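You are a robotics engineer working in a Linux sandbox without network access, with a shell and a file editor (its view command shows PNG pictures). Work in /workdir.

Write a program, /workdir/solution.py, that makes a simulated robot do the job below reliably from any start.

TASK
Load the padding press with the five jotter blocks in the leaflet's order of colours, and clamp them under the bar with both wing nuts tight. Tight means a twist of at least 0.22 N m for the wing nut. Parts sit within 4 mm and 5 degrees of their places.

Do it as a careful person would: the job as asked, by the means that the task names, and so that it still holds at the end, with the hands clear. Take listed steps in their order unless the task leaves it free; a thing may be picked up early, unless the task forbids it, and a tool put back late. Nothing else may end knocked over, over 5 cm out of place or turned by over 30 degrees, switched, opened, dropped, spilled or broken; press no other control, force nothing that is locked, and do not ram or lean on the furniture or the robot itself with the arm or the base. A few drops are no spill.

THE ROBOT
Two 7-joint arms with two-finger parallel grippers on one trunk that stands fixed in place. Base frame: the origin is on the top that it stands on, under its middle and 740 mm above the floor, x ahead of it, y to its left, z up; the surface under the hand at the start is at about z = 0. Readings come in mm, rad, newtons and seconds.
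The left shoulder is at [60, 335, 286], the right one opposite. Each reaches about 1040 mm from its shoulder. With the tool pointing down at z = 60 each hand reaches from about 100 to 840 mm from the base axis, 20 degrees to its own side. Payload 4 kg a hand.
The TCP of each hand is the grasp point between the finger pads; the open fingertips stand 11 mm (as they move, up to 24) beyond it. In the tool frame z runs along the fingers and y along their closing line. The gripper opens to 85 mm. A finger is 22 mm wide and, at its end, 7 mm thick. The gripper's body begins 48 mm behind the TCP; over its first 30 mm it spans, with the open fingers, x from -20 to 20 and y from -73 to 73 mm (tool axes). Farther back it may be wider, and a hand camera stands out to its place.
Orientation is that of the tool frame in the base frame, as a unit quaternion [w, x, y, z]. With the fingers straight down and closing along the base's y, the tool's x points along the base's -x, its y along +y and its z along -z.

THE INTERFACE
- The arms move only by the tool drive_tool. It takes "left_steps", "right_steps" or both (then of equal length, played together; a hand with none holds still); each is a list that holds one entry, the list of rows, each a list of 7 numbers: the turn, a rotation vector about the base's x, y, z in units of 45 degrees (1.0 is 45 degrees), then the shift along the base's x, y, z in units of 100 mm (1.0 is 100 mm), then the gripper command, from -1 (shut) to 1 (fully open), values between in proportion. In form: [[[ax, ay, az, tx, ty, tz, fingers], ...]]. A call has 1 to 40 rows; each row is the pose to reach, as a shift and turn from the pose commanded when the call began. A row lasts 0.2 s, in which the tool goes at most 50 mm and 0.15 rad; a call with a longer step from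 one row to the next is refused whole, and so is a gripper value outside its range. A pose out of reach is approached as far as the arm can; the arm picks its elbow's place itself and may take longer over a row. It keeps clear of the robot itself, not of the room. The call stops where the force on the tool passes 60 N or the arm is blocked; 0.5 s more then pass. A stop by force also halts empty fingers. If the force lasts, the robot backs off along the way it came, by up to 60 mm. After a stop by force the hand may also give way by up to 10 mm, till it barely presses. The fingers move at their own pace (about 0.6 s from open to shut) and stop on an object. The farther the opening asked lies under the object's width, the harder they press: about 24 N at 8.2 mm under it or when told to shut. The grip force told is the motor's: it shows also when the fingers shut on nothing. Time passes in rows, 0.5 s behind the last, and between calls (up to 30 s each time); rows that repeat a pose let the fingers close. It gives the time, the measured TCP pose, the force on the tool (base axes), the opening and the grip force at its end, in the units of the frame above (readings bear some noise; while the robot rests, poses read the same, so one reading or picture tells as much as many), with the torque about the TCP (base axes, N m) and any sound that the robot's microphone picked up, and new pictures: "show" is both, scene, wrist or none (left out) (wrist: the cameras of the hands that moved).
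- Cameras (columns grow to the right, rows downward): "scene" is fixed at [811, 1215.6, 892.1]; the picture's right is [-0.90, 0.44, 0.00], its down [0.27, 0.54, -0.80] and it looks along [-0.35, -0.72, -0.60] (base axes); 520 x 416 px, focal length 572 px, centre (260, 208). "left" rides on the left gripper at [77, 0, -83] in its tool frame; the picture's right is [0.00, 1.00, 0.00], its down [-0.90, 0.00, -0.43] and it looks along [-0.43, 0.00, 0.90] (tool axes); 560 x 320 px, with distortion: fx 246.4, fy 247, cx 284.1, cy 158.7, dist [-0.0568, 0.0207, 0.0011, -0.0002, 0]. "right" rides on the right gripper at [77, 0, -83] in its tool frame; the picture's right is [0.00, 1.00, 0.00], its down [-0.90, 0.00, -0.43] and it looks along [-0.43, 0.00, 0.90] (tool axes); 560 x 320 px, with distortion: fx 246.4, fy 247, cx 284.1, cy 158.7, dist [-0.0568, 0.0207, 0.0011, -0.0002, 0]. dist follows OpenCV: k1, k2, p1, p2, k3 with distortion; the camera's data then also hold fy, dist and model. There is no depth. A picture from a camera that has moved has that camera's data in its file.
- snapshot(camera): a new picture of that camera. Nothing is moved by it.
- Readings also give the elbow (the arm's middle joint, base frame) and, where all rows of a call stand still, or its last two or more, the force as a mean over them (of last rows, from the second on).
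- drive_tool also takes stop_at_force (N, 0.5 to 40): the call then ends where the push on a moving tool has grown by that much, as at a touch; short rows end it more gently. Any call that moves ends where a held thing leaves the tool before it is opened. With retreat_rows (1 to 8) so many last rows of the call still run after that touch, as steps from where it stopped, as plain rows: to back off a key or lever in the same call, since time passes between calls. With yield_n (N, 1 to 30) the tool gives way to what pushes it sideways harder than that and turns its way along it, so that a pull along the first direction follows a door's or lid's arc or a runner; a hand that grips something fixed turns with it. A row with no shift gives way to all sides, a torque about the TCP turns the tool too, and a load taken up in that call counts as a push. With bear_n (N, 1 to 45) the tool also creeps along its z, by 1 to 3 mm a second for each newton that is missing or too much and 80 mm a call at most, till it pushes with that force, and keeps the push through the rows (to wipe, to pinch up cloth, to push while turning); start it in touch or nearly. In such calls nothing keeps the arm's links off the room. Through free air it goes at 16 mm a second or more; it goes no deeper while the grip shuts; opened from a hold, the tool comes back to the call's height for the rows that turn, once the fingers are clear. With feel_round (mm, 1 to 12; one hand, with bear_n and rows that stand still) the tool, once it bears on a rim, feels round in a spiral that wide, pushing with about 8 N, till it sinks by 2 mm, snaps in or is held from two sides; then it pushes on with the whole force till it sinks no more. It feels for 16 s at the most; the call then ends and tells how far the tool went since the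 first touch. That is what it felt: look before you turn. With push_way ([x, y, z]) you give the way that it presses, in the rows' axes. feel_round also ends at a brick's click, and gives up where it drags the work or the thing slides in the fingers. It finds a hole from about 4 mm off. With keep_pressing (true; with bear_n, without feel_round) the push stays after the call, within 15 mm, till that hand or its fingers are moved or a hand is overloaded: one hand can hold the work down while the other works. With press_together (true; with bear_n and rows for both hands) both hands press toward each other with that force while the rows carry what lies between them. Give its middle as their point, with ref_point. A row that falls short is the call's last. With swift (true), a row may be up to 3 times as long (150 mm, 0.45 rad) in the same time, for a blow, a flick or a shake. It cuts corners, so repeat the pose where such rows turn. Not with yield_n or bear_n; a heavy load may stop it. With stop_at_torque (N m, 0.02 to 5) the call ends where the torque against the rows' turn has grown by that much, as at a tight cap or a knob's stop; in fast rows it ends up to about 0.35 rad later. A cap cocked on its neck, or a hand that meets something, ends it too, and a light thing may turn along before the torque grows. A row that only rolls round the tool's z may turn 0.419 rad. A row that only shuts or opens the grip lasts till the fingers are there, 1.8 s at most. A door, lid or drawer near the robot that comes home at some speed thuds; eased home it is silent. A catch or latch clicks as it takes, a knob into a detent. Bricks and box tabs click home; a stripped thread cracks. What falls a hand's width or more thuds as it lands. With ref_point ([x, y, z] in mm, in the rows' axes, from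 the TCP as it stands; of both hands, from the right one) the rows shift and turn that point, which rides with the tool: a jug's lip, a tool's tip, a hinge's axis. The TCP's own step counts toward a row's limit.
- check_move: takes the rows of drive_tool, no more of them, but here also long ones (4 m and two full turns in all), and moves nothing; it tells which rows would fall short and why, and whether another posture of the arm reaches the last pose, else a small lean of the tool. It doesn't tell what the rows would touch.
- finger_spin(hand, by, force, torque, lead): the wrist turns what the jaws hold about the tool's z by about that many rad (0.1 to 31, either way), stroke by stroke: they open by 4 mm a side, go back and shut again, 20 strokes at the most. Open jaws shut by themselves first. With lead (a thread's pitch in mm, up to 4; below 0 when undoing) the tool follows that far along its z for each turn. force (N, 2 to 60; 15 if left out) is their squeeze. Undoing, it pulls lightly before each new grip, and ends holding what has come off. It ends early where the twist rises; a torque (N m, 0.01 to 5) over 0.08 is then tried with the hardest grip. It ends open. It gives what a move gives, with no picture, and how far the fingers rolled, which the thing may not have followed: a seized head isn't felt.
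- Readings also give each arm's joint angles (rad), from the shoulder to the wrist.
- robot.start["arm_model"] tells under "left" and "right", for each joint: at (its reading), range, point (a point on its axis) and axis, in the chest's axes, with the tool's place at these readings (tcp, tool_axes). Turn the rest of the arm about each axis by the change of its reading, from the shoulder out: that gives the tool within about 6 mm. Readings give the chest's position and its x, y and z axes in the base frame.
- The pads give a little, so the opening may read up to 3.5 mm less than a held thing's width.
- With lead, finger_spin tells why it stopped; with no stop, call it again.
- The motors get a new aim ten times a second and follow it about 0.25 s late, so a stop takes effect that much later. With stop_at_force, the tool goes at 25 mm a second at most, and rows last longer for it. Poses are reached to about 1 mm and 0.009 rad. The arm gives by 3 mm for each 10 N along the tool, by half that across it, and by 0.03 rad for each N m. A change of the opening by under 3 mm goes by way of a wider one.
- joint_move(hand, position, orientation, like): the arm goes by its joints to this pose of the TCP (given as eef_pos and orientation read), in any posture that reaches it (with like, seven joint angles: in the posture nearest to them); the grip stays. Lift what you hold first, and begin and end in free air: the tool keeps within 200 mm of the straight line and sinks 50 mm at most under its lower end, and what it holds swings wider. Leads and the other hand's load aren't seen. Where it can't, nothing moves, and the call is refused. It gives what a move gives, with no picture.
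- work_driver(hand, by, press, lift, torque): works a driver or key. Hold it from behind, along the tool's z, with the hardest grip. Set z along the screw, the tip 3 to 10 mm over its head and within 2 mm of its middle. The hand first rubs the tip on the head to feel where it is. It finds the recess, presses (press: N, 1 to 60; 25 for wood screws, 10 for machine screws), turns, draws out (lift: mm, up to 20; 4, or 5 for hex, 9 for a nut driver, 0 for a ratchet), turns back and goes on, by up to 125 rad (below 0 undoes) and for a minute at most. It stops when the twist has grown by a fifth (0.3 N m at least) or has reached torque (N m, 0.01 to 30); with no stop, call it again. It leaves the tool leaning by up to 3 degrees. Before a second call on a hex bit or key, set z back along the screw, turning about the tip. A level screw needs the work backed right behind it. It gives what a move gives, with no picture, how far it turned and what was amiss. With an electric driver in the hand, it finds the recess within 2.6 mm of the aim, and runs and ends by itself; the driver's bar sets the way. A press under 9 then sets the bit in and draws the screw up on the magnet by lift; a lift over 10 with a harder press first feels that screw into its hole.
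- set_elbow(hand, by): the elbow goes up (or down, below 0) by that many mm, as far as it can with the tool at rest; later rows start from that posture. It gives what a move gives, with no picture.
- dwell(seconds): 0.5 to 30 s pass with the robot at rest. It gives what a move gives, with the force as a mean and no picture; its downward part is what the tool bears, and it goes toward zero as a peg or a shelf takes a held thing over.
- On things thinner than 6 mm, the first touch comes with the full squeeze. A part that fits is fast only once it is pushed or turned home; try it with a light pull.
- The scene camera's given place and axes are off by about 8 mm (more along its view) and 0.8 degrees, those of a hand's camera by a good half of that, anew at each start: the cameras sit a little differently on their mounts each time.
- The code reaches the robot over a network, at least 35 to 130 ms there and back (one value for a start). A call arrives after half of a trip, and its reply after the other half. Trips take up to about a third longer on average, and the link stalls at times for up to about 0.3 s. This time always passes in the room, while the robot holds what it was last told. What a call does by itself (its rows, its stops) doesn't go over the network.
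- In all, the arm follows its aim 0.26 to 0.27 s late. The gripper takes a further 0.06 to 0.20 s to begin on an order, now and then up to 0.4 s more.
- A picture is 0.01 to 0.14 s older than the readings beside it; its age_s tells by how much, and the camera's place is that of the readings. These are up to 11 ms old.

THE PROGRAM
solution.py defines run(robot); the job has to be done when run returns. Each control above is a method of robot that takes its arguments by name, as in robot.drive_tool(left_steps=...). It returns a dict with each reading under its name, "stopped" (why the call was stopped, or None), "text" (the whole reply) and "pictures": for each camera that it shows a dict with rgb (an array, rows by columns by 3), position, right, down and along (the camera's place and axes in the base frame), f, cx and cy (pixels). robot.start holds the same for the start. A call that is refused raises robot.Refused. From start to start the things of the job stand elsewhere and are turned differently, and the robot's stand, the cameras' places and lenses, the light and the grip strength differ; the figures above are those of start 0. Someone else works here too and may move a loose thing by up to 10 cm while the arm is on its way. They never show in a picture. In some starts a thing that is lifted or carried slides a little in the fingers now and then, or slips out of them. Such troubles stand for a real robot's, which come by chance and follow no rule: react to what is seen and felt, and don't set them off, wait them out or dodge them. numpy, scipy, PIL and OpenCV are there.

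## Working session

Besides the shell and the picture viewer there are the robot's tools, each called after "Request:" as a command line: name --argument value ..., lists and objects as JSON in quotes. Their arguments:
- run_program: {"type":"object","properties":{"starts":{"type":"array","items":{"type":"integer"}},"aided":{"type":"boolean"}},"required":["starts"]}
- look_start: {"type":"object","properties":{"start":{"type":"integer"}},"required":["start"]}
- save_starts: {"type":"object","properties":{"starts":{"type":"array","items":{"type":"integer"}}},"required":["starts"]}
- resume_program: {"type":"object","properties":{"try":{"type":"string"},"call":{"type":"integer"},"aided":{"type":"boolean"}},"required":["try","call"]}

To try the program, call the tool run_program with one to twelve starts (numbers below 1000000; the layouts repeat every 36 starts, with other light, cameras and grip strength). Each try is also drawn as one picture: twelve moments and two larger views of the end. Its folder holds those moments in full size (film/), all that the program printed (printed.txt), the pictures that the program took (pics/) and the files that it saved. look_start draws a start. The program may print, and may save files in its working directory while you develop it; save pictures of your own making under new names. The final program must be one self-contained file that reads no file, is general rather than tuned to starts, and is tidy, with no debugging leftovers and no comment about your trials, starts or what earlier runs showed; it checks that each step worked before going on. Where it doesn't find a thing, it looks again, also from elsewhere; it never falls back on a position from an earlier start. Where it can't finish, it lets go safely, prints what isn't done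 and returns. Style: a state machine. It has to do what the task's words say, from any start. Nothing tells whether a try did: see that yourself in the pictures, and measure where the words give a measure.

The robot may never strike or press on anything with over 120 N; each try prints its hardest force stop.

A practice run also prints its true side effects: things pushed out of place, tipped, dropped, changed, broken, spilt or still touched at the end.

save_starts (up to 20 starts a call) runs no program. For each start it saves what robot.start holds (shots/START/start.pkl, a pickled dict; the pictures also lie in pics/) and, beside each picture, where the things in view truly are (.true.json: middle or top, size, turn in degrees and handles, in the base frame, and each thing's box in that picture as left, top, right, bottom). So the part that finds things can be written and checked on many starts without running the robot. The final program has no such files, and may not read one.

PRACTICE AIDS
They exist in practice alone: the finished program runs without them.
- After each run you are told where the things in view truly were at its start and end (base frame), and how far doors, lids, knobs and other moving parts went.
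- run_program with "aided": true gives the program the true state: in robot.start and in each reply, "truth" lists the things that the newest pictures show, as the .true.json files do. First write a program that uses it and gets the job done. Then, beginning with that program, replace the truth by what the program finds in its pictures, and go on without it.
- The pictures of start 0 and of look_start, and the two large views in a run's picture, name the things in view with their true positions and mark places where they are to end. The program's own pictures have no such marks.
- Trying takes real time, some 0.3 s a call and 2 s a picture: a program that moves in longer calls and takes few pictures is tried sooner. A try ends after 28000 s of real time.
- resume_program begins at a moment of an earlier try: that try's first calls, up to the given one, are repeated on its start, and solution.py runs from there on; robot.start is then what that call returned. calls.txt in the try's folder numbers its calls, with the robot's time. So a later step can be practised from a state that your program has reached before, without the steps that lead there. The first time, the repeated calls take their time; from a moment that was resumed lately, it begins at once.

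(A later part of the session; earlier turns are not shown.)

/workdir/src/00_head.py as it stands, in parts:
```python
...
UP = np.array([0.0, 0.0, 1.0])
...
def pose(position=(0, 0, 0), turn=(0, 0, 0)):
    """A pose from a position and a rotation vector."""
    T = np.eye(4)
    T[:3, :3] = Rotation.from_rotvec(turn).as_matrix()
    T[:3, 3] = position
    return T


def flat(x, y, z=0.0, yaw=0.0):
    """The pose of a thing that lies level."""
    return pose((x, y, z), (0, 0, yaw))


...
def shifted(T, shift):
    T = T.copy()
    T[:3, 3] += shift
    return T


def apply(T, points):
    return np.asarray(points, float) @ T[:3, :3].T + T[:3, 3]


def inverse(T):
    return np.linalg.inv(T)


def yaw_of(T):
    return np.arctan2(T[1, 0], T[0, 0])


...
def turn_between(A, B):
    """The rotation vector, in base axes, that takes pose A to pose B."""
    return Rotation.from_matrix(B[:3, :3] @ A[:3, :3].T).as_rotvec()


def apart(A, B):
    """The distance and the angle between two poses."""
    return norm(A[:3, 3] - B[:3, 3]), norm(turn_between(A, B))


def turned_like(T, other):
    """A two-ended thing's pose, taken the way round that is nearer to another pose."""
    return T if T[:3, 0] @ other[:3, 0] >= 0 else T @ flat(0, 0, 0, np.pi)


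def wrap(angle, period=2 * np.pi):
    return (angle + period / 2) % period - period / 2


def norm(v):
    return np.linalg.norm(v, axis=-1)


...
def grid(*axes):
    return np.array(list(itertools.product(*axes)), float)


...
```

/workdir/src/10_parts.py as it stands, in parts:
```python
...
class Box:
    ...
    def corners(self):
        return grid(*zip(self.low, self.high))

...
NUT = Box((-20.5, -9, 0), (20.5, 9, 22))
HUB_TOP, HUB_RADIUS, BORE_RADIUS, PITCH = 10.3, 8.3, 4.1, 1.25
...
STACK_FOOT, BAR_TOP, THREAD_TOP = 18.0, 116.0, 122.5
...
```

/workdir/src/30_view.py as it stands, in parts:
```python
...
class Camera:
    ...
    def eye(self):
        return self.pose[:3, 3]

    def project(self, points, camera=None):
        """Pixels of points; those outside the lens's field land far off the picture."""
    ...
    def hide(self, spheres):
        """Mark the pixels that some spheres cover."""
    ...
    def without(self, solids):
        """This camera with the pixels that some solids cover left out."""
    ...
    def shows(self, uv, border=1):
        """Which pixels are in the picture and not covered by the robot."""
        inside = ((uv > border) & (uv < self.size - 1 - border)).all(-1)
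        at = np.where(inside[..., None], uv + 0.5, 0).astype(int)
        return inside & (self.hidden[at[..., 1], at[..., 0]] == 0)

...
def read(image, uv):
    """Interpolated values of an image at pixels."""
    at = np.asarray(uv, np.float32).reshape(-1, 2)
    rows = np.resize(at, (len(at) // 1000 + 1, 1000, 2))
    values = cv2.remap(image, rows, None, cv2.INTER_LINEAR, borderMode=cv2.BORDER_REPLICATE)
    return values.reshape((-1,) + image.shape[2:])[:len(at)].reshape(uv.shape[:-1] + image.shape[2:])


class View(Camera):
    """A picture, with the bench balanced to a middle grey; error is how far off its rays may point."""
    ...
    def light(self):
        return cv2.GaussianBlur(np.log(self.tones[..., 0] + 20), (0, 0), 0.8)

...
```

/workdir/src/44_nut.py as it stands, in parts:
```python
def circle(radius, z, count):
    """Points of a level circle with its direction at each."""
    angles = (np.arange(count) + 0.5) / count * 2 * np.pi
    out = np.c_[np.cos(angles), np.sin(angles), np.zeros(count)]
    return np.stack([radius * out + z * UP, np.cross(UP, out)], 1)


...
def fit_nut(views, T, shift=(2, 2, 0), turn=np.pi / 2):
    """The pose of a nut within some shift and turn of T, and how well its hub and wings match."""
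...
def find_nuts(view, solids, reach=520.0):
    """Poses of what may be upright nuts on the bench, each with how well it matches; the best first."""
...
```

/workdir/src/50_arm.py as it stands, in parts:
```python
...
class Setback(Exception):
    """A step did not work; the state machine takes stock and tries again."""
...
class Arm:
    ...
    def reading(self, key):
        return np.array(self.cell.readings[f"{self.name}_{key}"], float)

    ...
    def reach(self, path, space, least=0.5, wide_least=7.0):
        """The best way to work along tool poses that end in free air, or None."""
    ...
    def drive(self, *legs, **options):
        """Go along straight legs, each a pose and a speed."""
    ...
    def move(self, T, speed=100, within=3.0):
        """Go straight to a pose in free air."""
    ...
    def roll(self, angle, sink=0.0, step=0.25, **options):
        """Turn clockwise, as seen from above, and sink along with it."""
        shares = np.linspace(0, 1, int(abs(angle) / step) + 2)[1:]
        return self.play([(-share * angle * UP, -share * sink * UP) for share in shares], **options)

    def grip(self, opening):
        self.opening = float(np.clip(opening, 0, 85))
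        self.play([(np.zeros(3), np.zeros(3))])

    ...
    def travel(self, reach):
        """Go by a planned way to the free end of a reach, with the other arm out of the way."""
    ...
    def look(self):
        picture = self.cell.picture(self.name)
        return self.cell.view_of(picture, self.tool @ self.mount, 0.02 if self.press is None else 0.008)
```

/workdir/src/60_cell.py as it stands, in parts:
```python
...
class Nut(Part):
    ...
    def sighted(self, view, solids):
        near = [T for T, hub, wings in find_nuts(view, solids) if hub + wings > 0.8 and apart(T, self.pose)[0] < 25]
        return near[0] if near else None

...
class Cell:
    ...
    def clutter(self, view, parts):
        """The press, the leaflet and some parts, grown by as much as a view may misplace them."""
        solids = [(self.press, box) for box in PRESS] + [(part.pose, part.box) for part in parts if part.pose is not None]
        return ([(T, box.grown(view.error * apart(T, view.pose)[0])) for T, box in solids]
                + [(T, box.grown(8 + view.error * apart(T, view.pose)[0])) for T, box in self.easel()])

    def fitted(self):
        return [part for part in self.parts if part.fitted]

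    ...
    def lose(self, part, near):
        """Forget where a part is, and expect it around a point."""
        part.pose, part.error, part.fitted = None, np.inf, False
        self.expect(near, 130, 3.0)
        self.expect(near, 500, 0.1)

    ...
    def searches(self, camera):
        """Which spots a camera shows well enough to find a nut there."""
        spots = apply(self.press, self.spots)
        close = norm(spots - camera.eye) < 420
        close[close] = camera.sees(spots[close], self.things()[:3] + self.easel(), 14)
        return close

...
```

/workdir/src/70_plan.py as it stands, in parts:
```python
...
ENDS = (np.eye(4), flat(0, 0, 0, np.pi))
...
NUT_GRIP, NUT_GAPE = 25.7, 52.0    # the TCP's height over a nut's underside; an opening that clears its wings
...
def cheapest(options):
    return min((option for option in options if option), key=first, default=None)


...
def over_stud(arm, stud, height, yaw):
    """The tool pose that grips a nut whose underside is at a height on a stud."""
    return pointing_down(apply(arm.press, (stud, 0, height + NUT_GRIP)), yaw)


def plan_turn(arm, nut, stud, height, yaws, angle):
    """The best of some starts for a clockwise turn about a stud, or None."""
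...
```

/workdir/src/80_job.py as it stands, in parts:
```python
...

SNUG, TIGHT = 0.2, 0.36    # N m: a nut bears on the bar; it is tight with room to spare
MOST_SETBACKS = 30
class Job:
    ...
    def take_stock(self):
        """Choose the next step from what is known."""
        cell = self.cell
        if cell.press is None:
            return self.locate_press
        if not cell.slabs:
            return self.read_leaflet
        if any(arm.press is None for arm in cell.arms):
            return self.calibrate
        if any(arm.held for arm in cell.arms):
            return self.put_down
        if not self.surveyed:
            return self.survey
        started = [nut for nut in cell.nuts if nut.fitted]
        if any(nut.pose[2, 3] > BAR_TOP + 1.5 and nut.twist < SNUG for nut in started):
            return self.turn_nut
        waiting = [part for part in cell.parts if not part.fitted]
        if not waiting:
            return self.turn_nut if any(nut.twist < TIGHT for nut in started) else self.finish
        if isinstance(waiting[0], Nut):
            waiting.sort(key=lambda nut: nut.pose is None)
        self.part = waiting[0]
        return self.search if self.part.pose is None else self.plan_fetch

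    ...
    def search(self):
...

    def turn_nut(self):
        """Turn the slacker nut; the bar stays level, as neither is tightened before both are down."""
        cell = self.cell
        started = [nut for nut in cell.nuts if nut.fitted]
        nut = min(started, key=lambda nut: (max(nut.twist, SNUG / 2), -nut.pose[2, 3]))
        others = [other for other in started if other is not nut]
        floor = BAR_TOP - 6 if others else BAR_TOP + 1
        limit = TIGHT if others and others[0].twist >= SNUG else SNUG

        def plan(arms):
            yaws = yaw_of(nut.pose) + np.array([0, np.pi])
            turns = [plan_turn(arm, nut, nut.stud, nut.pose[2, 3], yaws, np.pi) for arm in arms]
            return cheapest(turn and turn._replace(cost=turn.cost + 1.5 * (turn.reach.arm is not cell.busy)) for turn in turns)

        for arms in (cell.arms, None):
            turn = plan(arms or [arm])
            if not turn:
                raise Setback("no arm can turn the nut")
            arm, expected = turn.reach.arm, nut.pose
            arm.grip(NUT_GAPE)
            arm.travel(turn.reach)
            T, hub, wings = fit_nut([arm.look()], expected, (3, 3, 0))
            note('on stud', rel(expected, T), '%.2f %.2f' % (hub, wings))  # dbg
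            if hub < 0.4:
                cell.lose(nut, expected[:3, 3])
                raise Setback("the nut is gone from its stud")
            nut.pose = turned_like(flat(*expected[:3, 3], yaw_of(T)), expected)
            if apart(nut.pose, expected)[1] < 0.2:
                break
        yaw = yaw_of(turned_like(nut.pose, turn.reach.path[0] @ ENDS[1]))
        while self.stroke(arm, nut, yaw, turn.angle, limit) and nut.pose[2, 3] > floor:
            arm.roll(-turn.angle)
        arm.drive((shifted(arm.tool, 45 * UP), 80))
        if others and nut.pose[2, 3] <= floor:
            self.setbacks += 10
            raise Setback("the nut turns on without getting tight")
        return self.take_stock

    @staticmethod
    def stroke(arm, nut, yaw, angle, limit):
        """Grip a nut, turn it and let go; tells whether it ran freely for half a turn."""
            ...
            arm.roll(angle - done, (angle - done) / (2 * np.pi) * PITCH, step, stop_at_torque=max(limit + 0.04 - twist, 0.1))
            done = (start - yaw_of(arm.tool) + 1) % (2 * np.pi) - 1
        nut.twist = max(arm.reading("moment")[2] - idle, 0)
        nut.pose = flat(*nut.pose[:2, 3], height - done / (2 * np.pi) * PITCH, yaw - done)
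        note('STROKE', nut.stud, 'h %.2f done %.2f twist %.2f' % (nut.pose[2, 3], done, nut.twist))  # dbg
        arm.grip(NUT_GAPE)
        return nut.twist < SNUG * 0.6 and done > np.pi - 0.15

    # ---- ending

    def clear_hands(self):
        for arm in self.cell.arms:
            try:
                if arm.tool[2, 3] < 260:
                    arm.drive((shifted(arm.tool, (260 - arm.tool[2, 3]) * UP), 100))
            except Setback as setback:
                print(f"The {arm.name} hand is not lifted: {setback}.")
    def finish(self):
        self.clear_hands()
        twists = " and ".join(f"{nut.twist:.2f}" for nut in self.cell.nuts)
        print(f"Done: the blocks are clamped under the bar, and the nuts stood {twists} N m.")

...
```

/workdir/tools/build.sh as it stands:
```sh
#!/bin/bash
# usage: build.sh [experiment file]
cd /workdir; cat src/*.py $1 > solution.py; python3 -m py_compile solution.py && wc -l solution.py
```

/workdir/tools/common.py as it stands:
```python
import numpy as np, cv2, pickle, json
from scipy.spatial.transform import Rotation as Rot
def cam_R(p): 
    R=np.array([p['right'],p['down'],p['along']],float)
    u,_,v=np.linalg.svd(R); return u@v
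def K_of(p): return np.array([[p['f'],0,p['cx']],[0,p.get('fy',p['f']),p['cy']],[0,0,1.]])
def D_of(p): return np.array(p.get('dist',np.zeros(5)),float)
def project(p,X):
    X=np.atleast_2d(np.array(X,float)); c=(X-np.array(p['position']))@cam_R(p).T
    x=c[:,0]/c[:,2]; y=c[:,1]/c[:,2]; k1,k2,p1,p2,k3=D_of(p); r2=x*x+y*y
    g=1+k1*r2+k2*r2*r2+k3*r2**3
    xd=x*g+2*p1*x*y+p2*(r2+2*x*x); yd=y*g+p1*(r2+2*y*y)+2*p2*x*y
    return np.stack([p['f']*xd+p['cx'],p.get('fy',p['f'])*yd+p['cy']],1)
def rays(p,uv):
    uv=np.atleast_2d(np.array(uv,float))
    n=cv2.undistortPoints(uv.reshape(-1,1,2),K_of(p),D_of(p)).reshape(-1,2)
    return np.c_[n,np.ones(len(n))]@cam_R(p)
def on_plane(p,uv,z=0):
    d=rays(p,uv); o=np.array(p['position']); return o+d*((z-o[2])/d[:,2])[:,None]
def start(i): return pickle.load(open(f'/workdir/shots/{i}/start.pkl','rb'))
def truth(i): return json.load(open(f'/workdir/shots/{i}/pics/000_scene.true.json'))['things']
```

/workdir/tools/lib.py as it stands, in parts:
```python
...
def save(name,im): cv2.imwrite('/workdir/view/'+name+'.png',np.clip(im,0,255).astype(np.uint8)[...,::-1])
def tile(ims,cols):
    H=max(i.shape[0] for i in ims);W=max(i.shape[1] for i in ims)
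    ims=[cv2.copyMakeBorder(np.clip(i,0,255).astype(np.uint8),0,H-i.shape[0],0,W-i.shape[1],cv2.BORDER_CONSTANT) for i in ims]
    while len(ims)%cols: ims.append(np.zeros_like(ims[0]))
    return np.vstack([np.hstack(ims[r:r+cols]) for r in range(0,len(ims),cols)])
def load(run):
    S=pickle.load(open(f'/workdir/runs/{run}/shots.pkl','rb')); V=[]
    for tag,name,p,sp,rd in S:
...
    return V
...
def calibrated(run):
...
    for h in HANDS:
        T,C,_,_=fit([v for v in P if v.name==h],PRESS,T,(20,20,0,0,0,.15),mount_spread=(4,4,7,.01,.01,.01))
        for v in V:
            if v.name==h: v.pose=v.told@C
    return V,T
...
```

```bash
cd /workdir && cat src/44_nut.py; cat tools/lib.py | head -70; grep -h -i -E 'sound|heard|thud|crack|click' runs/017_start*/log.txt | cut -c1-260 | head
```

```text
def circle(radius, z, count):
    """Points of a level circle with its direction at each."""
    angles = (np.arange(count) + 0.5) / count * 2 * np.pi
    out = np.c_[np.cos(angles), np.sin(angles), np.zeros(count)]
    return np.stack([radius * out + z * UP, np.cross(UP, out)], 1)


def wing_outline():
    """Points of the edges of a nut's wings with the edge's direction at each."""
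    found = []
    for sx, sy in grid((-1, 1), (-1, 1)):
        corners = np.c_[sx * WING[:, 0], np.full(len(WING), sy * 1.75), WING[:, 1]]
        for a, b, shares in zip(corners, corners[1:], ((0.4, 0.75), (0.15, 0.4, 0.6, 0.85), (0.5,), (0.3, 0.6))):
            found += [(a + share * (b - a), unit(b - a)) for share in shares]
        found += [(corner * (1, 0.4, 1), (0, 1, 0)) for corner in corners[1:3]]
    return np.array(found, float)


HUB_OUTLINE = np.vstack([circle(HUB_RADIUS, HUB_TOP, 24), circle(BORE_RADIUS, HUB_TOP, 16)])
WING_OUTLINE = wing_outline()


def outline_match(view, outline, poses):
    """How well the picture's edges run along an outline, for each pose: 1 at best, 0 by chance."""
    turned = outline[None] @ poses[:, None, :3, :3].transpose(0, 1, 3, 2)
    points = turned[:, :, 0] + poses[:, None, :3, 3]
    uv = view.project(points)
    x, y = np.moveaxis(unit(view.project(points + turned[:, :, 1]) - uv), -1, 0)
    grain = read(view.grain, uv)
    return ((grain[..., 0] * (y * y - x * x) - grain[..., 1] * 2 * x * y) * view.shows(uv)).mean(1)


def nudged(T, steps):
    """Poses near T; a step is a shift along x, y, z and a turn about z, in T's axes."""
    poses = np.tile(np.eye(4), (len(steps), 1, 1))
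    poses[:, :3, 3], poses[:, :3, :3] = steps[:, :3], spins(UP, steps[:, 3])
    return T @ poses


def fit_nut(views, T, shift=(2, 2, 0), turn=np.pi / 2):
    """The pose of a nut within some shift and turn of T, and how well its hub and wings match."""
    def best(outline, T, limits, count):
        poses = nudged(T, grid(*[np.linspace(-limit, limit, count if limit else 1) for limit in limits]))
        scores = np.mean([outline_match(view, outline, poses) for view in views], 0)
        return poses[scores.argmax()], scores.max()

    shift = np.array(shift, float)
    T, _ = best(HUB_OUTLINE, T, (*shift, 0), int(shift.max() * 2.5) + 1)
    T, wings = best(WING_OUTLINE, T, (0, 0, 0, turn), 73)
    T, _ = best(np.vstack([HUB_OUTLINE, WING_OUTLINE]), T, (*0.6 * (shift > 0), min(turn, 0.04)), 7)
    return T, *[np.mean([outline_match(view, outline, T[None])[0] for view in views]) for outline in (HUB_OUTLINE, WING_OUTLINE)]


def find_nuts(view, solids, reach=520.0):
    """Poses of what may be upright nuts on the bench, each with how well it matches; the best first."""
    view = view.without(solids)
    uv = grid(range(4, view.size[0] - 4), range(4, view.size[1] - 4))
    light = view.light[4:-4, 4:-4].T
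    pit = (light == ndimage.minimum_filter(light, 3)) & (light < ndimage.uniform_filter(light, 9) - 0.02)
    uv = uv[pit.ravel()]
    uv = uv[view.shows(uv) & (read(view.hsv, uv)[:, 1] < 0.45)]
    spots = view.on_level(uv, HUB_TOP) if len(uv) else np.zeros((0, 3))
    spots = spots[norm(spots - view.eye) < reach]
    if not len(spots):
        return []
    near = (spots[:, None] + grid((-1.2, 0, 1.2), (-1.2, 0, 1.2), [0])).reshape(-1, 3)
    poses = nudged(np.eye(4), np.c_[near[:, :2], np.zeros((len(near), 2))])
    scores = outline_match(view, HUB_OUTLINE[::2], poses)
    found = []
    for k in np.argsort(-scores)[:40]:
        if scores[k] > 0.15 and all(norm(poses[k, :3, 3] - T[:3, 3]) > 12 for T, *_ in found):
            found.append(fit_nut([view], poses[k]))
    return sorted(found, key=lambda nut: -nut[1] - nut[2])
import sys,glob,pickle,json,time; sys.path.insert(0,'/workdir/tools')
from common import start,truth
exec(''.join(open(f).read() for f in sorted(glob.glob('/workdir/src/*.py'))))
np.set_printoptions(suppress=True,precision=2,linewidth=170)
def save(name,im): cv2.imwrite('/workdir/view/'+name+'.png',np.clip(im,0,255).astype(np.uint8)[...,::-1])
def tile(ims,cols):
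    H=max(i.shape[0] for i in ims);W=max(i.shape[1] for i in ims)
    ims=[cv2.copyMakeBorder(np.clip(i,0,255).astype(np.uint8),0,H-i.shape[0],0,W-i.shape[1],cv2.BORDER_CONSTANT) for i in ims]
    while len(ims)%cols: ims.append(np.zeros_like(ims[0]))
    return np.vstack([np.hstack(ims[r:r+cols]) for r in range(0,len(ims),cols)])
def load(run):
    S=pickle.load(open(f'/workdir/runs/{run}/shots.pkl','rb')); V=[]
    for tag,name,p,sp,rd in S:
        v=View(p,told_pose(p),.02); v.name=name; v.told=v.pose; v.hide(sp); v.tag=tag; v.rd=rd; v.pic=p; V.append(v)
    return V
def overlay(v,things,z=3,crop=True):
    im=cv2.resize(np.clip(v.rgb,0,255).astype(np.uint8),None,fx=z,fy=z,interpolation=cv2.INTER_CUBIC); al=[]
    for T,b in things:
        P=edge_marks(v,T,b,2,things)[0]; uv=(v.project(apply(T,P))+.5)*z-.5; al+=list(uv)
        for u in uv: cv2.circle(im,tuple((u*16).round().astype(int)),14,(255,0,0),-1,cv2.LINE_AA,4)
    if not crop or not al: return im
    uv=np.array(al); lo=np.maximum(uv.min(0)-25,0).astype(int); hi=(uv.max(0)+25).astype(int)
    return im[lo[1]:hi[1],lo[0]:hi[0]]
def things(i):
    out={}
    for cam in ('scene','left','right'):
        for t in json.load(open(f'/workdir/shots/{i%36}/pics/000_{cam}.true.json'))['things']: out[tuple(t['centre'])]=t
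    return list(out.values())
def all_things(run):
    return things(int(run.split('start')[1]))
def calibrated(run):
    V=load(run); P=[v for v in V if v.tag=='press']; T=press_of(int(run.split('start')[1]))
    for h in HANDS:
        T,C,_,_=fit([v for v in P if v.name==h],PRESS,T,(20,20,0,0,0,.15),mount_spread=(4,4,7,.01,.01,.01))
        for v in V:
            if v.name==h: v.pose=v.told@C
    return V,T
PR=json.load(open('/workdir/tools/press_rough.json'))
def press_of(i): x,y,w=PR[str(i%36)]; return flat(x,y,0,np.radians(w))
def start_views(i):
    s=start(i); vs=[View(p,told_pose(p),.025 if c=='scene' else .02) for c,p in s['pictures'].items()]
    chains={h:Chain(s['arm_model'][h],np.array(s['chest position'])) for h in HANDS}
    sp=np.vstack([MAST]+[np.vstack([pedestal(chains[h]),arm_spheres(chains[h],np.array(s[h+'_joint angles']),hand_spheres(85))[0]]) for h in HANDS])
    for v in vs: v.hide(sp)
    return vs
def true_leaflet(i):
    l=[flat(*t['centre'][:2],0,np.radians(t['yaw']))@flat(0,-92) for t in things(i) if t['name']=='leaflet']
    return l[0] if l else None
def rectified(v,L,s=1.2):
    u,w=np.meshgrid(np.arange(-250,250,1/s),np.arange(320,-20,-1/s)); uv=v.project(apply(L,on_sheet(np.c_[u.ravel(),w.ravel()])))
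    im=read(v.rgb,uv); im[~v.shows(uv)]*=.4; return im.reshape(u.shape+(3,))
  #339 685.6 joint r [ 377.  -119.2  155.9] F [-0.6  0.6  0.6] M [-0.09 -0.05  0.  ] w 0.0 off 0.42 stopped (right hand): the held thing left the tool heard: thud
```

```bash
cd /workdir && grep -B12 -A14 'slipped' runs/017_start3/log.txt | cut -c1-330 | grep -v take_stock | head -64; grep -B4 'refused' runs/017_start3/log.txt | cut -c1-200;  grep -B3 'not where' runs/017_start[01]/log.txt | grep picture
```

```text
  #198 386.9 joint l [ 182.3 -346.7  135.8] F [ 1.1  0.5 -0.5] M [-0.01  0.05  0.  ] w 32.4 off 0.01  
  #199 picture 53
known wi(182 -345 -68|0) wi(164 -276 73|2)
hover [-0.6 0.9 0.0 | 0.0 0.0 0.6]
== pick  call 199  t 387 wing nut
  #200 389.9 drive l [ 183.2 -345.7   61.4] F [ 0.2 -0.6  1.1] M [ 0.01 -0.01 -0.01] w 32.4   
  #201 picture 54
refined [1.0 -0.8 0.0 | 0.0 0.0 -0.5] 0.86 0.49
  #202 391.2 drive l [ 181.4 -347.1   47.1] F [-0.1 -0.3 -0.9] M [-0.01 -0.03  0.01] w 32.4   
  #203 393.3 drive l [ 183.  -346.5   25.4] F [-0.3 -0.1  0.7] M [-0.03  0.03 -0.02] w 32.4   
  #204 394.6 drive l [ 182.9 -346.4   26.2] F [ 0.5 -0.4  0.1] M [ 0.    0.   -0.01] w 18.1   
  #205 397.0 drive l [ 182.5 -345.9  135.6] F [ 0.  -0.3 -0.7] M [-0.03 -0.03  0.03] w 0.0  stopped in row 7 (left hand): the held thing left the tool 
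SETBACK the wing nut slipped out of the fingers
== back_off  call 205  t 397 wing nut
  #206 398.5 drive l [ 182.3 -345.6  135.2] F [-0.7 -0.2  0.1] M [0.04 0.01 0.01] w 51.3   
  #207 401.3 drive l [ 181.9 -344.4  243.9] F [ 0.8  0.7 -0.2] M [-0.02 -0.03 -0.03] w 51.3   
== plan_fetch  call 207  t 401 wing nut
plan wing nut left -0.3 0 0 1 2.8 32.0
== approach  call 207  t 401 wing nut
  #208 408.6 drive l [ 181.8 -344.3  244.7] F [0.  0.7 1.5] M [ 0.01 -0.01 -0.03] w 31.7   
  #209 411.9 joint l [400.2 -55.5 424.7] F [ 0.1  0.1 -0.2] M [-0.01  0.02 -0.02] w 31.7 off 0.02  
  #210 414.7 joint l [300.6 254.2 451.3] F [0.1 0.4 0.1] M [0.01 0.   0.  ] w 31.7 off 0.01  
  #211 420.2 joint l [348.  -24.1 316.6] F [-0.4  0.2  0.3] M [ 0.01 -0.03 -0.02] w 31.7 off 0.02  
  #212 425.7 joint l [ 171.5 -252.7  134.2] F [-0.1  0.7  0.2] M [ 0.    0.   -0.01] w 31.7 off 0.03  
  #213 picture 55
known wi(164 -276 72|0)
--
known wi(387 -348 -90|0)
hover [-0.5 -0.2 0.0 | 0.0 0.0 -0.8]
== pick  call 332  t 671 wing nut
  #333 673.4 drive r [ 387.2 -347.6   59.3] F [-0.2  0.7  0.7] M [-0.01  0.    0.03] w 32.0   
  #334 picture 70
refined [-0.4 0.4 0.0 | 0.0 0.0 0.5] 0.74 0.53
  #335 674.5 drive r [ 388.3 -347.7   48.3] F [-0.4  0.2 -0.3] M [0.01 0.01 0.03] w 32.0   
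  #336 676.6 drive r [ 387.9 -347.9   25. ] F [ 0.4 -0.2 -0.8] M [ 0.    0.   -0.01] w 32.0   
  #337 677.9 drive r [ 387.9 -347.9   24.9] F [-0.1  0.1 -0.3] M [ 0.01 -0.03  0.01] w 17.9   
  #338 680.0 drive r [ 388.3 -348.3  137.4] F [-1.  -0.7 -0.3] M [ 0.    0.01 -0.01] w 17.9   
== start_nut  call 338  t 680 wing nut
  #339 685.6 joint r [ 377.  -119.2  155.9] F [-0.6  0.6  0.6] M [-0.09 -0.05  0.  ] w 0.0 off 0.42 stopped (right hand): the held thing left the tool heard: thud
SETBACK the wing nut slipped out of the fingers
== back_off  call 339  t 686 wing nut
  #340 686.9 drive r [ 379.5 -124.3  155.1] F [ 0.7  0.  -0.4] M [0.   0.02 0.01] w 52.4   
  #341 689.6 drive r [ 380.3 -122.4  265.6] F [0.6 0.5 0.1] M [0.02 0.02 0.  ] w 52.4   
== search  call 341  t 690 wing nut
  #342 picture 71
  #343 699.7 joint r [ 337.4 -178.9  233.3] F [-0.6 -0.2  0.3] M [-0.01 -0.01 -0.02] w 52.4 off 0.18  
  #344 picture 72
known wi(391 -334 69|2)
== plan_fetch  call 344  t 700 wing nut
plan wing nut right 0 0 0 0 0.7 32.0
== approach  call 344  t 700 wing nut
  #345 704.5 drive r [ 337.5 -178.8  233.4] F [ 0.1  0.2 -0.4] M [ 0.01  0.01 -0.01] w 31.4   
== plan_fetch  call 303  t 606 wing nut
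plan wing nut left 0 0 0 1 2.1 32.0
== approach  call 303  t 606 wing nut
  #304 611.6 drive l [ 247.  -388.8  236.7] F [ 0.  -0.2 -1. ] M [0.01 0.   0.03] w 32.0   
SETBACK joint_move was refused: it found no way there; nothing moved
runs/017_start0/log.txt-  #249 picture 49
runs/017_start0/log.txt-  #293 picture 62
runs/017_start1/log.txt-  #196 picture 48
runs/017_start1/log.txt-  #327 picture 68
runs/017_start1/log.txt-  #362 picture 80
runs/017_start1/log.txt-  #398 picture 93
runs/017_start1/log.txt-  #432 picture 106
```

```bash
cd /workdir && python3 - <<'E'
s=open('tools/lib.py').read()
a=s.index('def load(run):'); b=s.index('def overlay')
s=s[:a]+'''def rundir(run): return glob.glob(f'/workdir/runs/{run}')[0]
_S={}
def shots(run):
    if run not in _S: _S[run]=pickle.load(open(rundir(run)+'/shots.pkl','rb'))
    return _S[run]
def shot(run,k):
    s=shots(run)[k]; p=dict(s['picture']); p['rgb']=cv2.imdecode(p['rgb'],cv2.IMREAD_UNCHANGED)
    v=View(p,s['pose'],s['error']); v.hide(s['spheres']); v.pic=p; v.tools=s['tools']; v.holds=s['holds']; v.call=s['call']; return v
class _U(pickle.Unpickler):
    def persistent_load(s,k): return None if k=='robot' else globals()[k]
def state(run,call):
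    fs=sorted(int(f.split('_')[-1][:-4]) for f in glob.glob(rundir(run)+'/state_*.pkl')); n=max(f for f in fs if f<=call)
    return _U(open(rundir(run)+f'/state_{n}.pkl','rb')).load()
def note(*a): print(*a)
def rel(A,B):
    D=inverse(A)@B; return '[%.1f %.1f %.1f | %.1f %.1f %.1f]'%(*D[:3,3],*np.degrees(turn_between(np.eye(4),D)))
'''+s[b:]
a=s.index('def calibrated(run):'); b=s.index('PR=json')
s=s[:a]+s[b:]
open('tools/lib.py','w').write(s)
E
cat > /tmp/a.py <<'E'
import sys; sys.path.insert(0,'/workdir/tools')
from lib import *
ims=[]
for run,k in (('017_start0',49),('017_start0',62),('017_start1',48),('017_start1',68),('017_start1',80),('017_start1',93)):
    v=shot(run,k); job,_=state(run,v.call-1); c=job.cell; p=job.part
    print(run,k,'expected',rel(np.eye(4),p.pose),'err',p.error)
    sol=c.clutter(v,c.fitted())
    print('   ',[(rel(p.pose,T),round(h,2),round(w,2)) for T,h,w in find_nuts(v,sol)[:2]], 'nomask',[(rel(p.pose,T),round(h,2),round(w,2)) for T,h,w in find_nuts(v,[])[:1]])
    im=v.pic['rgb'].copy(); m=v.without(sol).hidden>0; im[m]=im[m]*.6
    u=v.project(apply(p.pose,[(0,0,10)]))[0]; cv2.circle(im,tuple(u.astype(int)),30,(255,0,0),1); ims.append(im)
save('a',tile(ims,2))
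E
python3 /tmp/a.py
```

```text
017_start0 49 expected [11.7 -134.0 0.0 | 0.0 0.0 59.2] err 2.734886659067238
    [('[122.7 -171.6 0.0 | -0.0 -0.0 -126.0]', np.float64(0.34), np.float64(0.14)), ('[63.9 -157.1 0.0 | 0.0 0.0 -50.2]', np.float64(0.23), np.float64(0.23))] nomask [('[197.0 -345.4 0.0 | 0.0 0.0 -20.0]', np.float64(0.38), np.float64(0.13))]
017_start0 62 expected [11.4 -134.1 0.0 | 0.0 0.0 59.2] err 2.718982525194878
    [('[67.4 -118.6 0.0 | 0.0 0.0 -49.2]', np.float64(0.26), np.float64(0.25)), ('[162.7 -182.9 0.0 | 0.0 0.0 -40.2]', np.float64(0.31), np.float64(0.18))] nomask [('[67.4 -118.6 0.0 | 0.0 0.0 -49.2]', np.float64(0.26), np.float64(0.25))]
017_start1 48 expected [289.9 -203.1 0.0 | 0.0 0.0 -60.0] err 2.37620288513652
    [('[-182.8 221.2 0.0 | 0.0 0.0 142.3]', np.float64(0.32), np.float64(0.18)), ('[-250.9 -348.7 0.0 | 0.0 0.0 45.0]', np.float64(0.25), np.float64(0.11))] nomask [('[-85.9 -6.5 0.0 | 0.0 0.0 152.3]', np.float64(0.28), np.float64(0.24))]
017_start1 68 expected [290.0 -202.1 0.0 | 0.0 0.0 -59.2] err 3.122414741570991
    [('[-245.5 -350.1 0.0 | 0.0 0.0 26.0]', np.float64(0.4), np.float64(0.08)), ('[-26.4 130.8 0.0 | 0.0 0.0 140.0]', np.float64(0.18), np.float64(0.22))] nomask [('[-245.5 -350.1 0.0 | 0.0 0.0 26.0]', np.float64(0.4), np.float64(0.08))]
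017_start1 80 expected [290.1 -204.4 0.0 | 0.0 0.0 -59.2] err 3.3053212560757568
    [('[-216.8 258.7 0.0 | 0.0 0.0 -20.8]', np.float64(0.27), np.float64(0.17)), ('[-16.3 118.4 0.0 | 0.0 0.0 136.7]', np.float64(0.26), np.float64(0.17))] nomask [('[-54.0 162.2 0.0 | 0.0 0.0 -12.5]', np.float64(0.3), np.float64(0.18))]
017_start1 93 expected [289.8 -202.9 0.0 | 0.0 0.0 -60.0] err 2.542965645190197
    [('[-241.2 -349.9 0.0 | 0.0 0.0 54.2]', np.float64(0.31), np.float64(0.11)), ('[-102.9 172.8 0.0 | 0.0 0.0 131.7]', np.float64(0.16), np.float64(0.23))] nomask [('[-2.1 130.4 0.0 | 0.0 0.0 -22.5]', np.float64(0.31), np.float64(0.19))]
```

View /workdir/view/a.png

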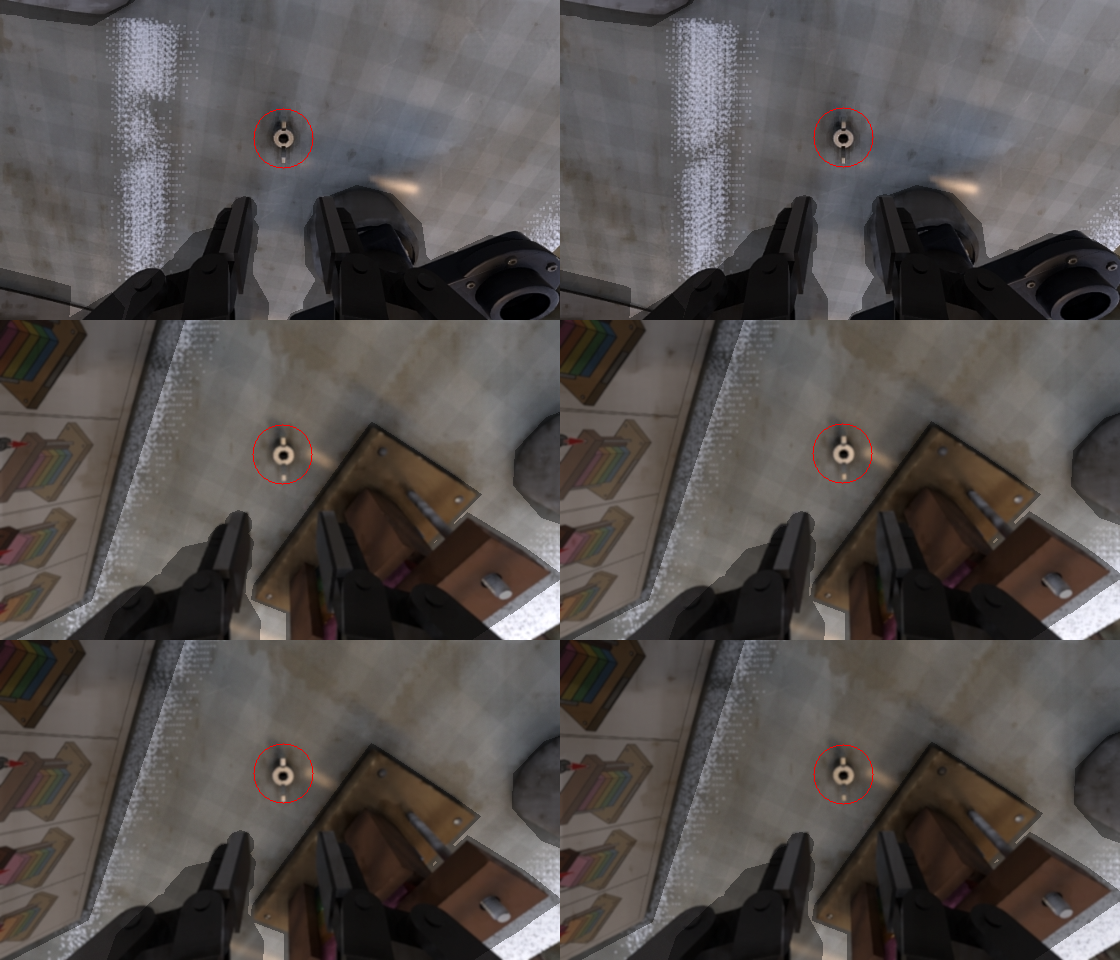

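```bash
cd /workdir && sed -n '/^class View/,/^def /p' src/30_view.py | head -70; cat > /tmp/a.py <<'E'
import sys; sys.path.insert(0,'/workdir/tools')
from lib import *
for run,k in (('017_start0',49),('017_start1',48)):
    v=shot(run,k); job,_=state(run,v.call-1); c=job.cell; p=job.part
    T,h,w=fit_nut([v],p.pose,(4,4,0)); u=v.project(apply(T,[(0,0,HUB_TOP)]))[0]; print(rel(p.pose,T),h,w,u)
    x,y=u.round().astype(int); print(v.light[y-3:y+4,x-3:x+4]); print(v.hsv[y-3:y+4,x-3:x+4,1])
E
python3 /tmp/a.py
```

```text
class View(Camera):
    """A picture, with the bench balanced to a middle grey; error is how far off its rays may point."""

    def __init__(self, picture, T, error):
        super().__init__(picture, T)
        self.error = error
        rgb = np.asarray(picture["rgb"], np.float32)
        self.rgb = rgb * self.gains(rgb[::5, ::5].reshape(-1, 3))
        self.hsv = cv2.cvtColor(cv2.GaussianBlur(self.rgb, (0, 0), 0.7), cv2.COLOR_RGB2HSV)
        red, green, blue = cv2.split(self.rgb)
        self.tones = np.dstack([(red + green + blue) / 3, red - green, (red + green) / 2 - blue])
        self.patches = {}

    @staticmethod
    def gains(colours):
        low, high = colours.min(1), colours.max(1)
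        greys = colours[(low > 50) & (high < 245) & (high - low < 0.22 * high)]
        if len(greys) < 50:
            return np.ones(3, np.float32)
        warmth = greys[:, 0] / greys[:, 1]
        bench = np.median(greys[np.abs(warmth - np.percentile(warmth, 30)) < 0.025], 0)
        return (128 / bench).astype(np.float32)

    def light(self):
        return cv2.GaussianBlur(np.log(self.tones[..., 0] + 20), (0, 0), 0.8)

    def grain(self):
        """The direction across edges, as cosine and sine of its double angle, faded where they are faint."""
        gy, gx = np.gradient(self.light)
        return np.dstack([gx * gx - gy * gy, 2 * gx * gy]) / (gx * gx + gy * gy + 0.03 ** 2)[..., None]

    def mask(self, colour):
        low, high, saturation = COLOURS[colour]
        hue, sat, value = cv2.split(self.hsv)
        return (hue > low) & (hue < high) & (sat > saturation) & (value > 35)

    def patch(self, colour):
        """A colour's mask with soft edges."""
        if colour not in self.patches:
            self.patches[colour] = cv2.GaussianBlur(self.mask(colour).astype(np.float32), (0, 0), 0.8)
        return self.patches[colour]

    def blobs(self, colour, z, least_pixels=25):
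        """Patches of a colour as rectangles on a level: pose, length, width, and whether cut off."""
        mask = cv2.morphologyEx((self.mask(colour) > self.hidden).astype(np.uint8), cv2.MORPH_OPEN, np.ones((3, 3)))
        for outline in cv2.findContours(mask, cv2.RETR_EXTERNAL, cv2.CHAIN_APPROX_NONE)[0]:
            if cv2.contourArea(outline) < least_pixels:
                continue
            uv = outline[:, 0].astype(float)
            (x, y), (a, b), angle = cv2.minAreaRect(self.on_level(uv, z)[:, :2].astype(np.float32))
            whole = self.shows(uv + 2 * unit(uv - uv.mean(0))).mean() > 0.97
            yield flat(x, y, 0, np.radians(angle + 90 * (b > a))), max(a, b), min(a, b), not whole

[-1.0 -0.2 0.0 | 0.0 0.0 -0.8] 0.8524609549191287 0.4334972938889234 [283.21 137.44]
[[4.68 4.31 4.1  3.99 3.97 4.14 4.53]
 [3.98 3.5  3.32 3.27 3.27 3.43 3.9 ]
 [3.47 3.14 3.06 3.04 3.04 3.11 3.43]
 [3.38 3.2  3.16 3.14 3.14 3.15 3.29]
 [3.57 3.51 3.48 3.44 3.42 3.39 3.39]
 [3.7  3.72 3.74 3.7  3.66 3.58 3.5 ]
 [3.82 3.77 3.81 3.8  3.75 3.65 3.64]]
[[0.2  0.21 0.21 0.22 0.22 0.19 0.16]
 [0.27 0.29 0.31 0.31 0.28 0.21 0.17]
 [0.39 0.58 0.73 0.69 0.47 0.24 0.22]
 [0.51 0.5  0.4  0.4  0.3  0.17 0.29]
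 [0.37 0.24 0.19 0.2  0.18 0.18 0.31]
 [0.3  0.18 0.16 0.18 0.19 0.22 0.36]
 [0.3  0.22 0.2  0.22 0.25 0.29 0.35]]
[-1.0 -0.2 0.0 | 0.0 0.0 0.8] 0.9258584624209046 0.26769605972265825 [283.2  135.24]
[[4.66 4.3  4.05 3.95 3.99 4.23 4.57]
 [4.22 3.74 3.48 3.39 3.44 3.7  4.15]
 [3.94 3.51 3.33 3.28 3.3  3.48 3.92]
 [3.9  3.59 3.49 3.46 3.47 3.57 3.92]
 [4.03 3.75 3.67 3.66 3.66 3.73 4.03]
 [4.28 3.95 3.83 3.82 3.84 3.95 4.26]
 [4.63 4.3  4.13 4.13 4.19 4.34 4.61]]
[[0.21 0.26 0.29 0.31 0.29 0.24 0.21]
 [0.27 0.4  0.53 0.56 0.5  0.37 0.26]
 [0.32 0.45 0.51 0.49 0.48 0.43 0.3 ]
 [0.3  0.29 0.2  0.15 0.18 0.28 0.27]
 [0.26 0.25 0.16 0.1  0.13 0.21 0.24]
 [0.23 0.26 0.22 0.19 0.2  0.22 0.21]
 [0.2  0.23 0.24 0.23 0.22 0.22 0.19]]
```

```bash
cd /workdir && python3 - <<'E'
s=open('src/44_nut.py').read()
a=s.index('    uv = grid(range(4'); b=s.index('    spots = view.on_level')
s=s[:a]+'''    pits = (view.light == ndimage.minimum_filter(view.light, 3)) & (view.light < ndimage.uniform_filter(view.light, 11) - 0.02)
    uv = np.argwhere(pits & (ndimage.uniform_filter(view.hsv[..., 1], 11) < 0.45))[:, ::-1].astype(float)
    uv = uv[view.shows(uv)]
'''+s[b:]
s=s.replace("grid((-1.2, 0, 1.2), (-1.2, 0, 1.2), [0])","grid((-1.6, 0, 1.6), (-1.6, 0, 1.6), [0])")
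open('src/44_nut.py','w').write(s)
E
cat > tools/t_nutrecall.py <<'E'
import sys,re; sys.path.insert(0,'/workdir/tools')
from lib import *
rows=[];fake=[]
for run in sys.argv[1:]:
    log=open(rundir(run)+'/log.txt').read(); first_pick=int(re.search(r'== pick  call (\d+) .*wing nut',log).group(1))
    job,_=state(run,first_pick); true=[n.pose for n in job.cell.nuts if n.pose is not None]
    for k,s in enumerate(shots(run)):
        if s['call']>first_pick or s['picture']['f']>400 or any(h is not None for h in s['holds']) or s['error']>0.01 and s['call']<8: continue
        v=shot(run,k); j,_=state(run,max(v.call-1,0)); c=j.cell
        if not c.slabs: continue
        if s['error']>0.01:
            arm=min(job.cell.arms,key=lambda a:apart(s['tools'][job.cell.arms.index(a)],v.pose)[0]); v.pose=s['tools'][job.cell.arms.index(arm)]@arm.mount; v=View(v.pic,v.pose,.008); v.hide(s['spheres']); c.press=job.cell.press
        sol=c.clutter(v,c.slabs); t=time.process_time(); F=find_nuts(v,sol); t=time.process_time()-t; w=v.without(sol)
        for T in true:
            d=apart(T,v.pose)[0]
            if d<440 and w.shows(v.project(apply(T,NUT.corners()))).all():
                m=[(h,g) for U,h,g in F if apart(U,T)[0]<8]; rows.append((d,*(m[0] if m else (0,0)),t))
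                if not m or sum(m[0])<.9: print(run,k,'d %.0f'%d,np.array(m),'direct',np.array(fit_nut([v],T,(4,4,0))[1:]))
        fake+=[(h+g,h,apart(U,v.pose)[0]) for U,h,g in F if all(apart(U,T)[0]>12 for T in true)]
R=np.array(rows); print(len(R),'recall',(R[:,1]+R[:,2]>.9).mean(),'time',R[:,3].mean()); print(np.array(sorted(fake)[-6:]))
E
export OMP_NUM_THREADS=1 OPENBLAS_NUM_THREADS=1; timeout 500 python3 tools/t_nutrecall.py 017_start0 017_start1 017_start2 017_start3
```

```text
017_start2 5 d 389 [[0.68 0.13]] direct [0.68 0.18]
017_start2 6 d 429 [[0.44 0.21]] direct [0.44 0.21]
017_start2 9 d 410 [[0.4 0.1]] direct [0.4  0.09]
017_start2 11 d 415 [[0.41 0.09]] direct [0.41 0.09]
017_start2 12 d 436 [] direct [0.37 0.18]
017_start2 39 d 436 [[0.19 0.14]] direct [0.25 0.16]
017_start2 44 d 437 [[0.23 0.11]
 [0.24 0.06]] direct [0.26 0.02]
017_start3 15 d 411 [[0.56 0.29]] direct [0.59 0.26]
32 recall 0.75 time 0.39262357062499953
[[  1.23   0.88 321.29]
 [  1.29   0.85 300.69]
 [  1.31   0.83 290.8 ]
 [  1.32   0.86 296.98]
 [  1.33   0.84 319.84]
 [  1.37   0.84 307.8 ]]
```

```bash
cd /workdir && python3 - <<'E'
s=open('src/80_job.py').read()
a=s.index('    def turn_nut(self):'); b=s.index('    # ---- ending')
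s=s[:a]+'''    def turn_nut(self):
        """Turn the slacker nut; the bar stays level, as neither is tightened before both are down."""
        cell = self.cell
        started = [nut for nut in cell.nuts if nut.fitted]
        nut = min(started, key=lambda nut: (nut.twist, -nut.pose[2, 3]))
        others = [other for other in started if other is not nut]
        floor = BAR_TOP - 5 if others else BAR_TOP + 1
        limit = TIGHT if others and others[0].twist else SNUG
        arms = cell.arms
        for _ in range(2):
            yaws, expected = yaw_of(nut.pose) + np.array([0, np.pi]), nut.pose
            turns = [plan_turn(arm, nut, nut.stud, nut.pose[2, 3], yaws, np.pi) for arm in arms]
            turn = cheapest(turn and turn._replace(cost=turn.cost + 1.5 * (turn.reach.arm is not cell.busy)) for turn in turns)
            if not turn:
                raise Setback("no arm can turn the nut")
            arms = arm, = [turn.reach.arm]
            arm.grip(NUT_GAPE)
            arm.travel(turn.reach)
            self.see_on_stud(arm, nut)
            if apart(nut.pose, expected)[1] < 0.2:
                break
        before, yaw = nut.pose, yaw_of(turned_like(nut.pose, turn.reach.path[0] @ ENDS[1]))
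        while self.stroke(arm, nut, yaw, turn.angle, limit) and nut.pose[2, 3] > floor:
            arm.roll(-turn.angle)
        arm.drive((shifted(arm.tool, 45 * UP), 80))
        self.see_on_stud(arm, nut)
        if apart(nut.pose, before)[1] > 0.1 or before[2, 3] - nut.pose[2, 3] > 0.3:
            for other in others:
                other.twist = min(other.twist, SNUG)
        if others and nut.pose[2, 3] <= floor:
            self.setbacks += 10
            raise Setback("the nut turns on without getting tight")
        return self.take_stock

    def see_on_stud(self, arm, nut):
        """See how far a nut on its stud is turned."""
        T, hub, wings = fit_nut([arm.look()], nut.pose, (3, 3, 0))
        note('on stud', rel(nut.pose, T), '%.2f %.2f' % (hub, wings))  # dbg
        if hub < 0.4:
            self.cell.lose(nut, nut.pose[:3, 3])
            raise Setback("the nut is gone from its stud")
        turn = wrap(yaw_of(T) - yaw_of(nut.pose), np.pi)
        nut.pose = nut.pose @ flat(0, 0, turn / (2 * np.pi) * PITCH, turn)

    @staticmethod
    def stroke(arm, nut, yaw, angle, limit):
        """Grip a nut, turn it till it twice resists a torque, and let go; tells whether it ran for half a turn."""
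        height = nut.pose[2, 3]
        arm.move(over_stud(arm, nut.stud, height, yaw), 60, 0.7)
        idle = arm.reading("moment")[2]
        arm.grip(0)
        if abs(arm.width - nut.width) > 3.5:
            raise Setback("the fingers did not close on the nut's hub")
        step = 0.08 if height < BAR_TOP + 1.3 or nut.twist else 0.25
        start, stops, done, borne = yaw_of(arm.tool), [], 0.0, 0.0
        nut.twist = 0.0
        while done < angle - 0.15 and len(stops) < 6 and not nut.twist:
            arm.roll(angle - done, (angle - done) / (2 * np.pi) * PITCH, step, stop_at_torque=max(limit - borne, 0.12))
            done = (start - yaw_of(arm.tool) + 1) % (2 * np.pi) - 1
            borne = max(arm.reading("moment")[2] - idle, 0)
            if "torque" not in (arm.cell.readings["stopped"] or ""):
                break
            if stops and done - stops[-1] < 0.15:
                nut.twist = limit
            stops.append(done)
        nut.pose = flat(*nut.pose[:2, 3], height - done / (2 * np.pi) * PITCH, yaw - done)
        note('STROKE', nut.stud, 'h %.2f done %.2f twist %.2f borne %.2f' % (nut.pose[2, 3], done, nut.twist, borne), np.array(stops))  # dbg
        arm.grip(NUT_GAPE)
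        return not stops and done > np.pi - 0.15

'''+s[b:]
s=s.replace("nut.pose[2, 3] > BAR_TOP + 1.5 and nut.twist < SNUG for","nut.pose[2, 3] > BAR_TOP + 1.5 and not nut.twist for")
s=s.replace("SNUG, TIGHT = 0.2, 0.36","SNUG, TIGHT = 0.2, 0.35")
s=s.replace('''        twists = " and ".join(f"{nut.twist:.2f}" for nut in self.cell.nuts)
        print(f"Done: the blocks are clamped under the bar, and the nuts stood {twists} N m.")''','''        print(f"Done: the blocks are clamped under the bar, and both nuts resist {TIGHT} N m.")''')
open('src/80_job.py','w').write(s)
s=open('src/60_cell.py').read()
s=s.replace('''        near = [T for T, hub, wings in find_nuts(view, solids) if hub + wings > 0.8 and apart(T, self.pose)[0] < 25]
''','''        found = [fit_nut([view], self.pose, (5, 5, 0))] + find_nuts(view, solids)
        near = [T for T, hub, wings in found if hub + wings > 0.85 and apart(T, self.pose)[0] < 25]
''').replace("close = norm(spots - camera.eye) < 420","close = norm(spots - camera.eye) < 390")
open('src/60_cell.py','w').write(s)
E
grep -n "torque\|stopped" tools/fake.py | head; tools/build.sh exp/debug.py
```

```text
19:        T=s.ch[h].tool_at(q); s.r=dict(s.r,stopped=None); s.r[h+'_joint angles']=list(q); s.r[h+'_eef_pos']=list(T[:3,3]); s.r[h+'_orientation']=list(np.roll(Rotation.from_matrix(T[:3,:3]).as_quat(),1)); s.r['time']+=dt; return s.r
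29:        s.r[h+'_moment']=[0,0,.4 if 'stop_at_torque' in kw and T[2,3]<141.5 else 0]
1929 solution.py
```

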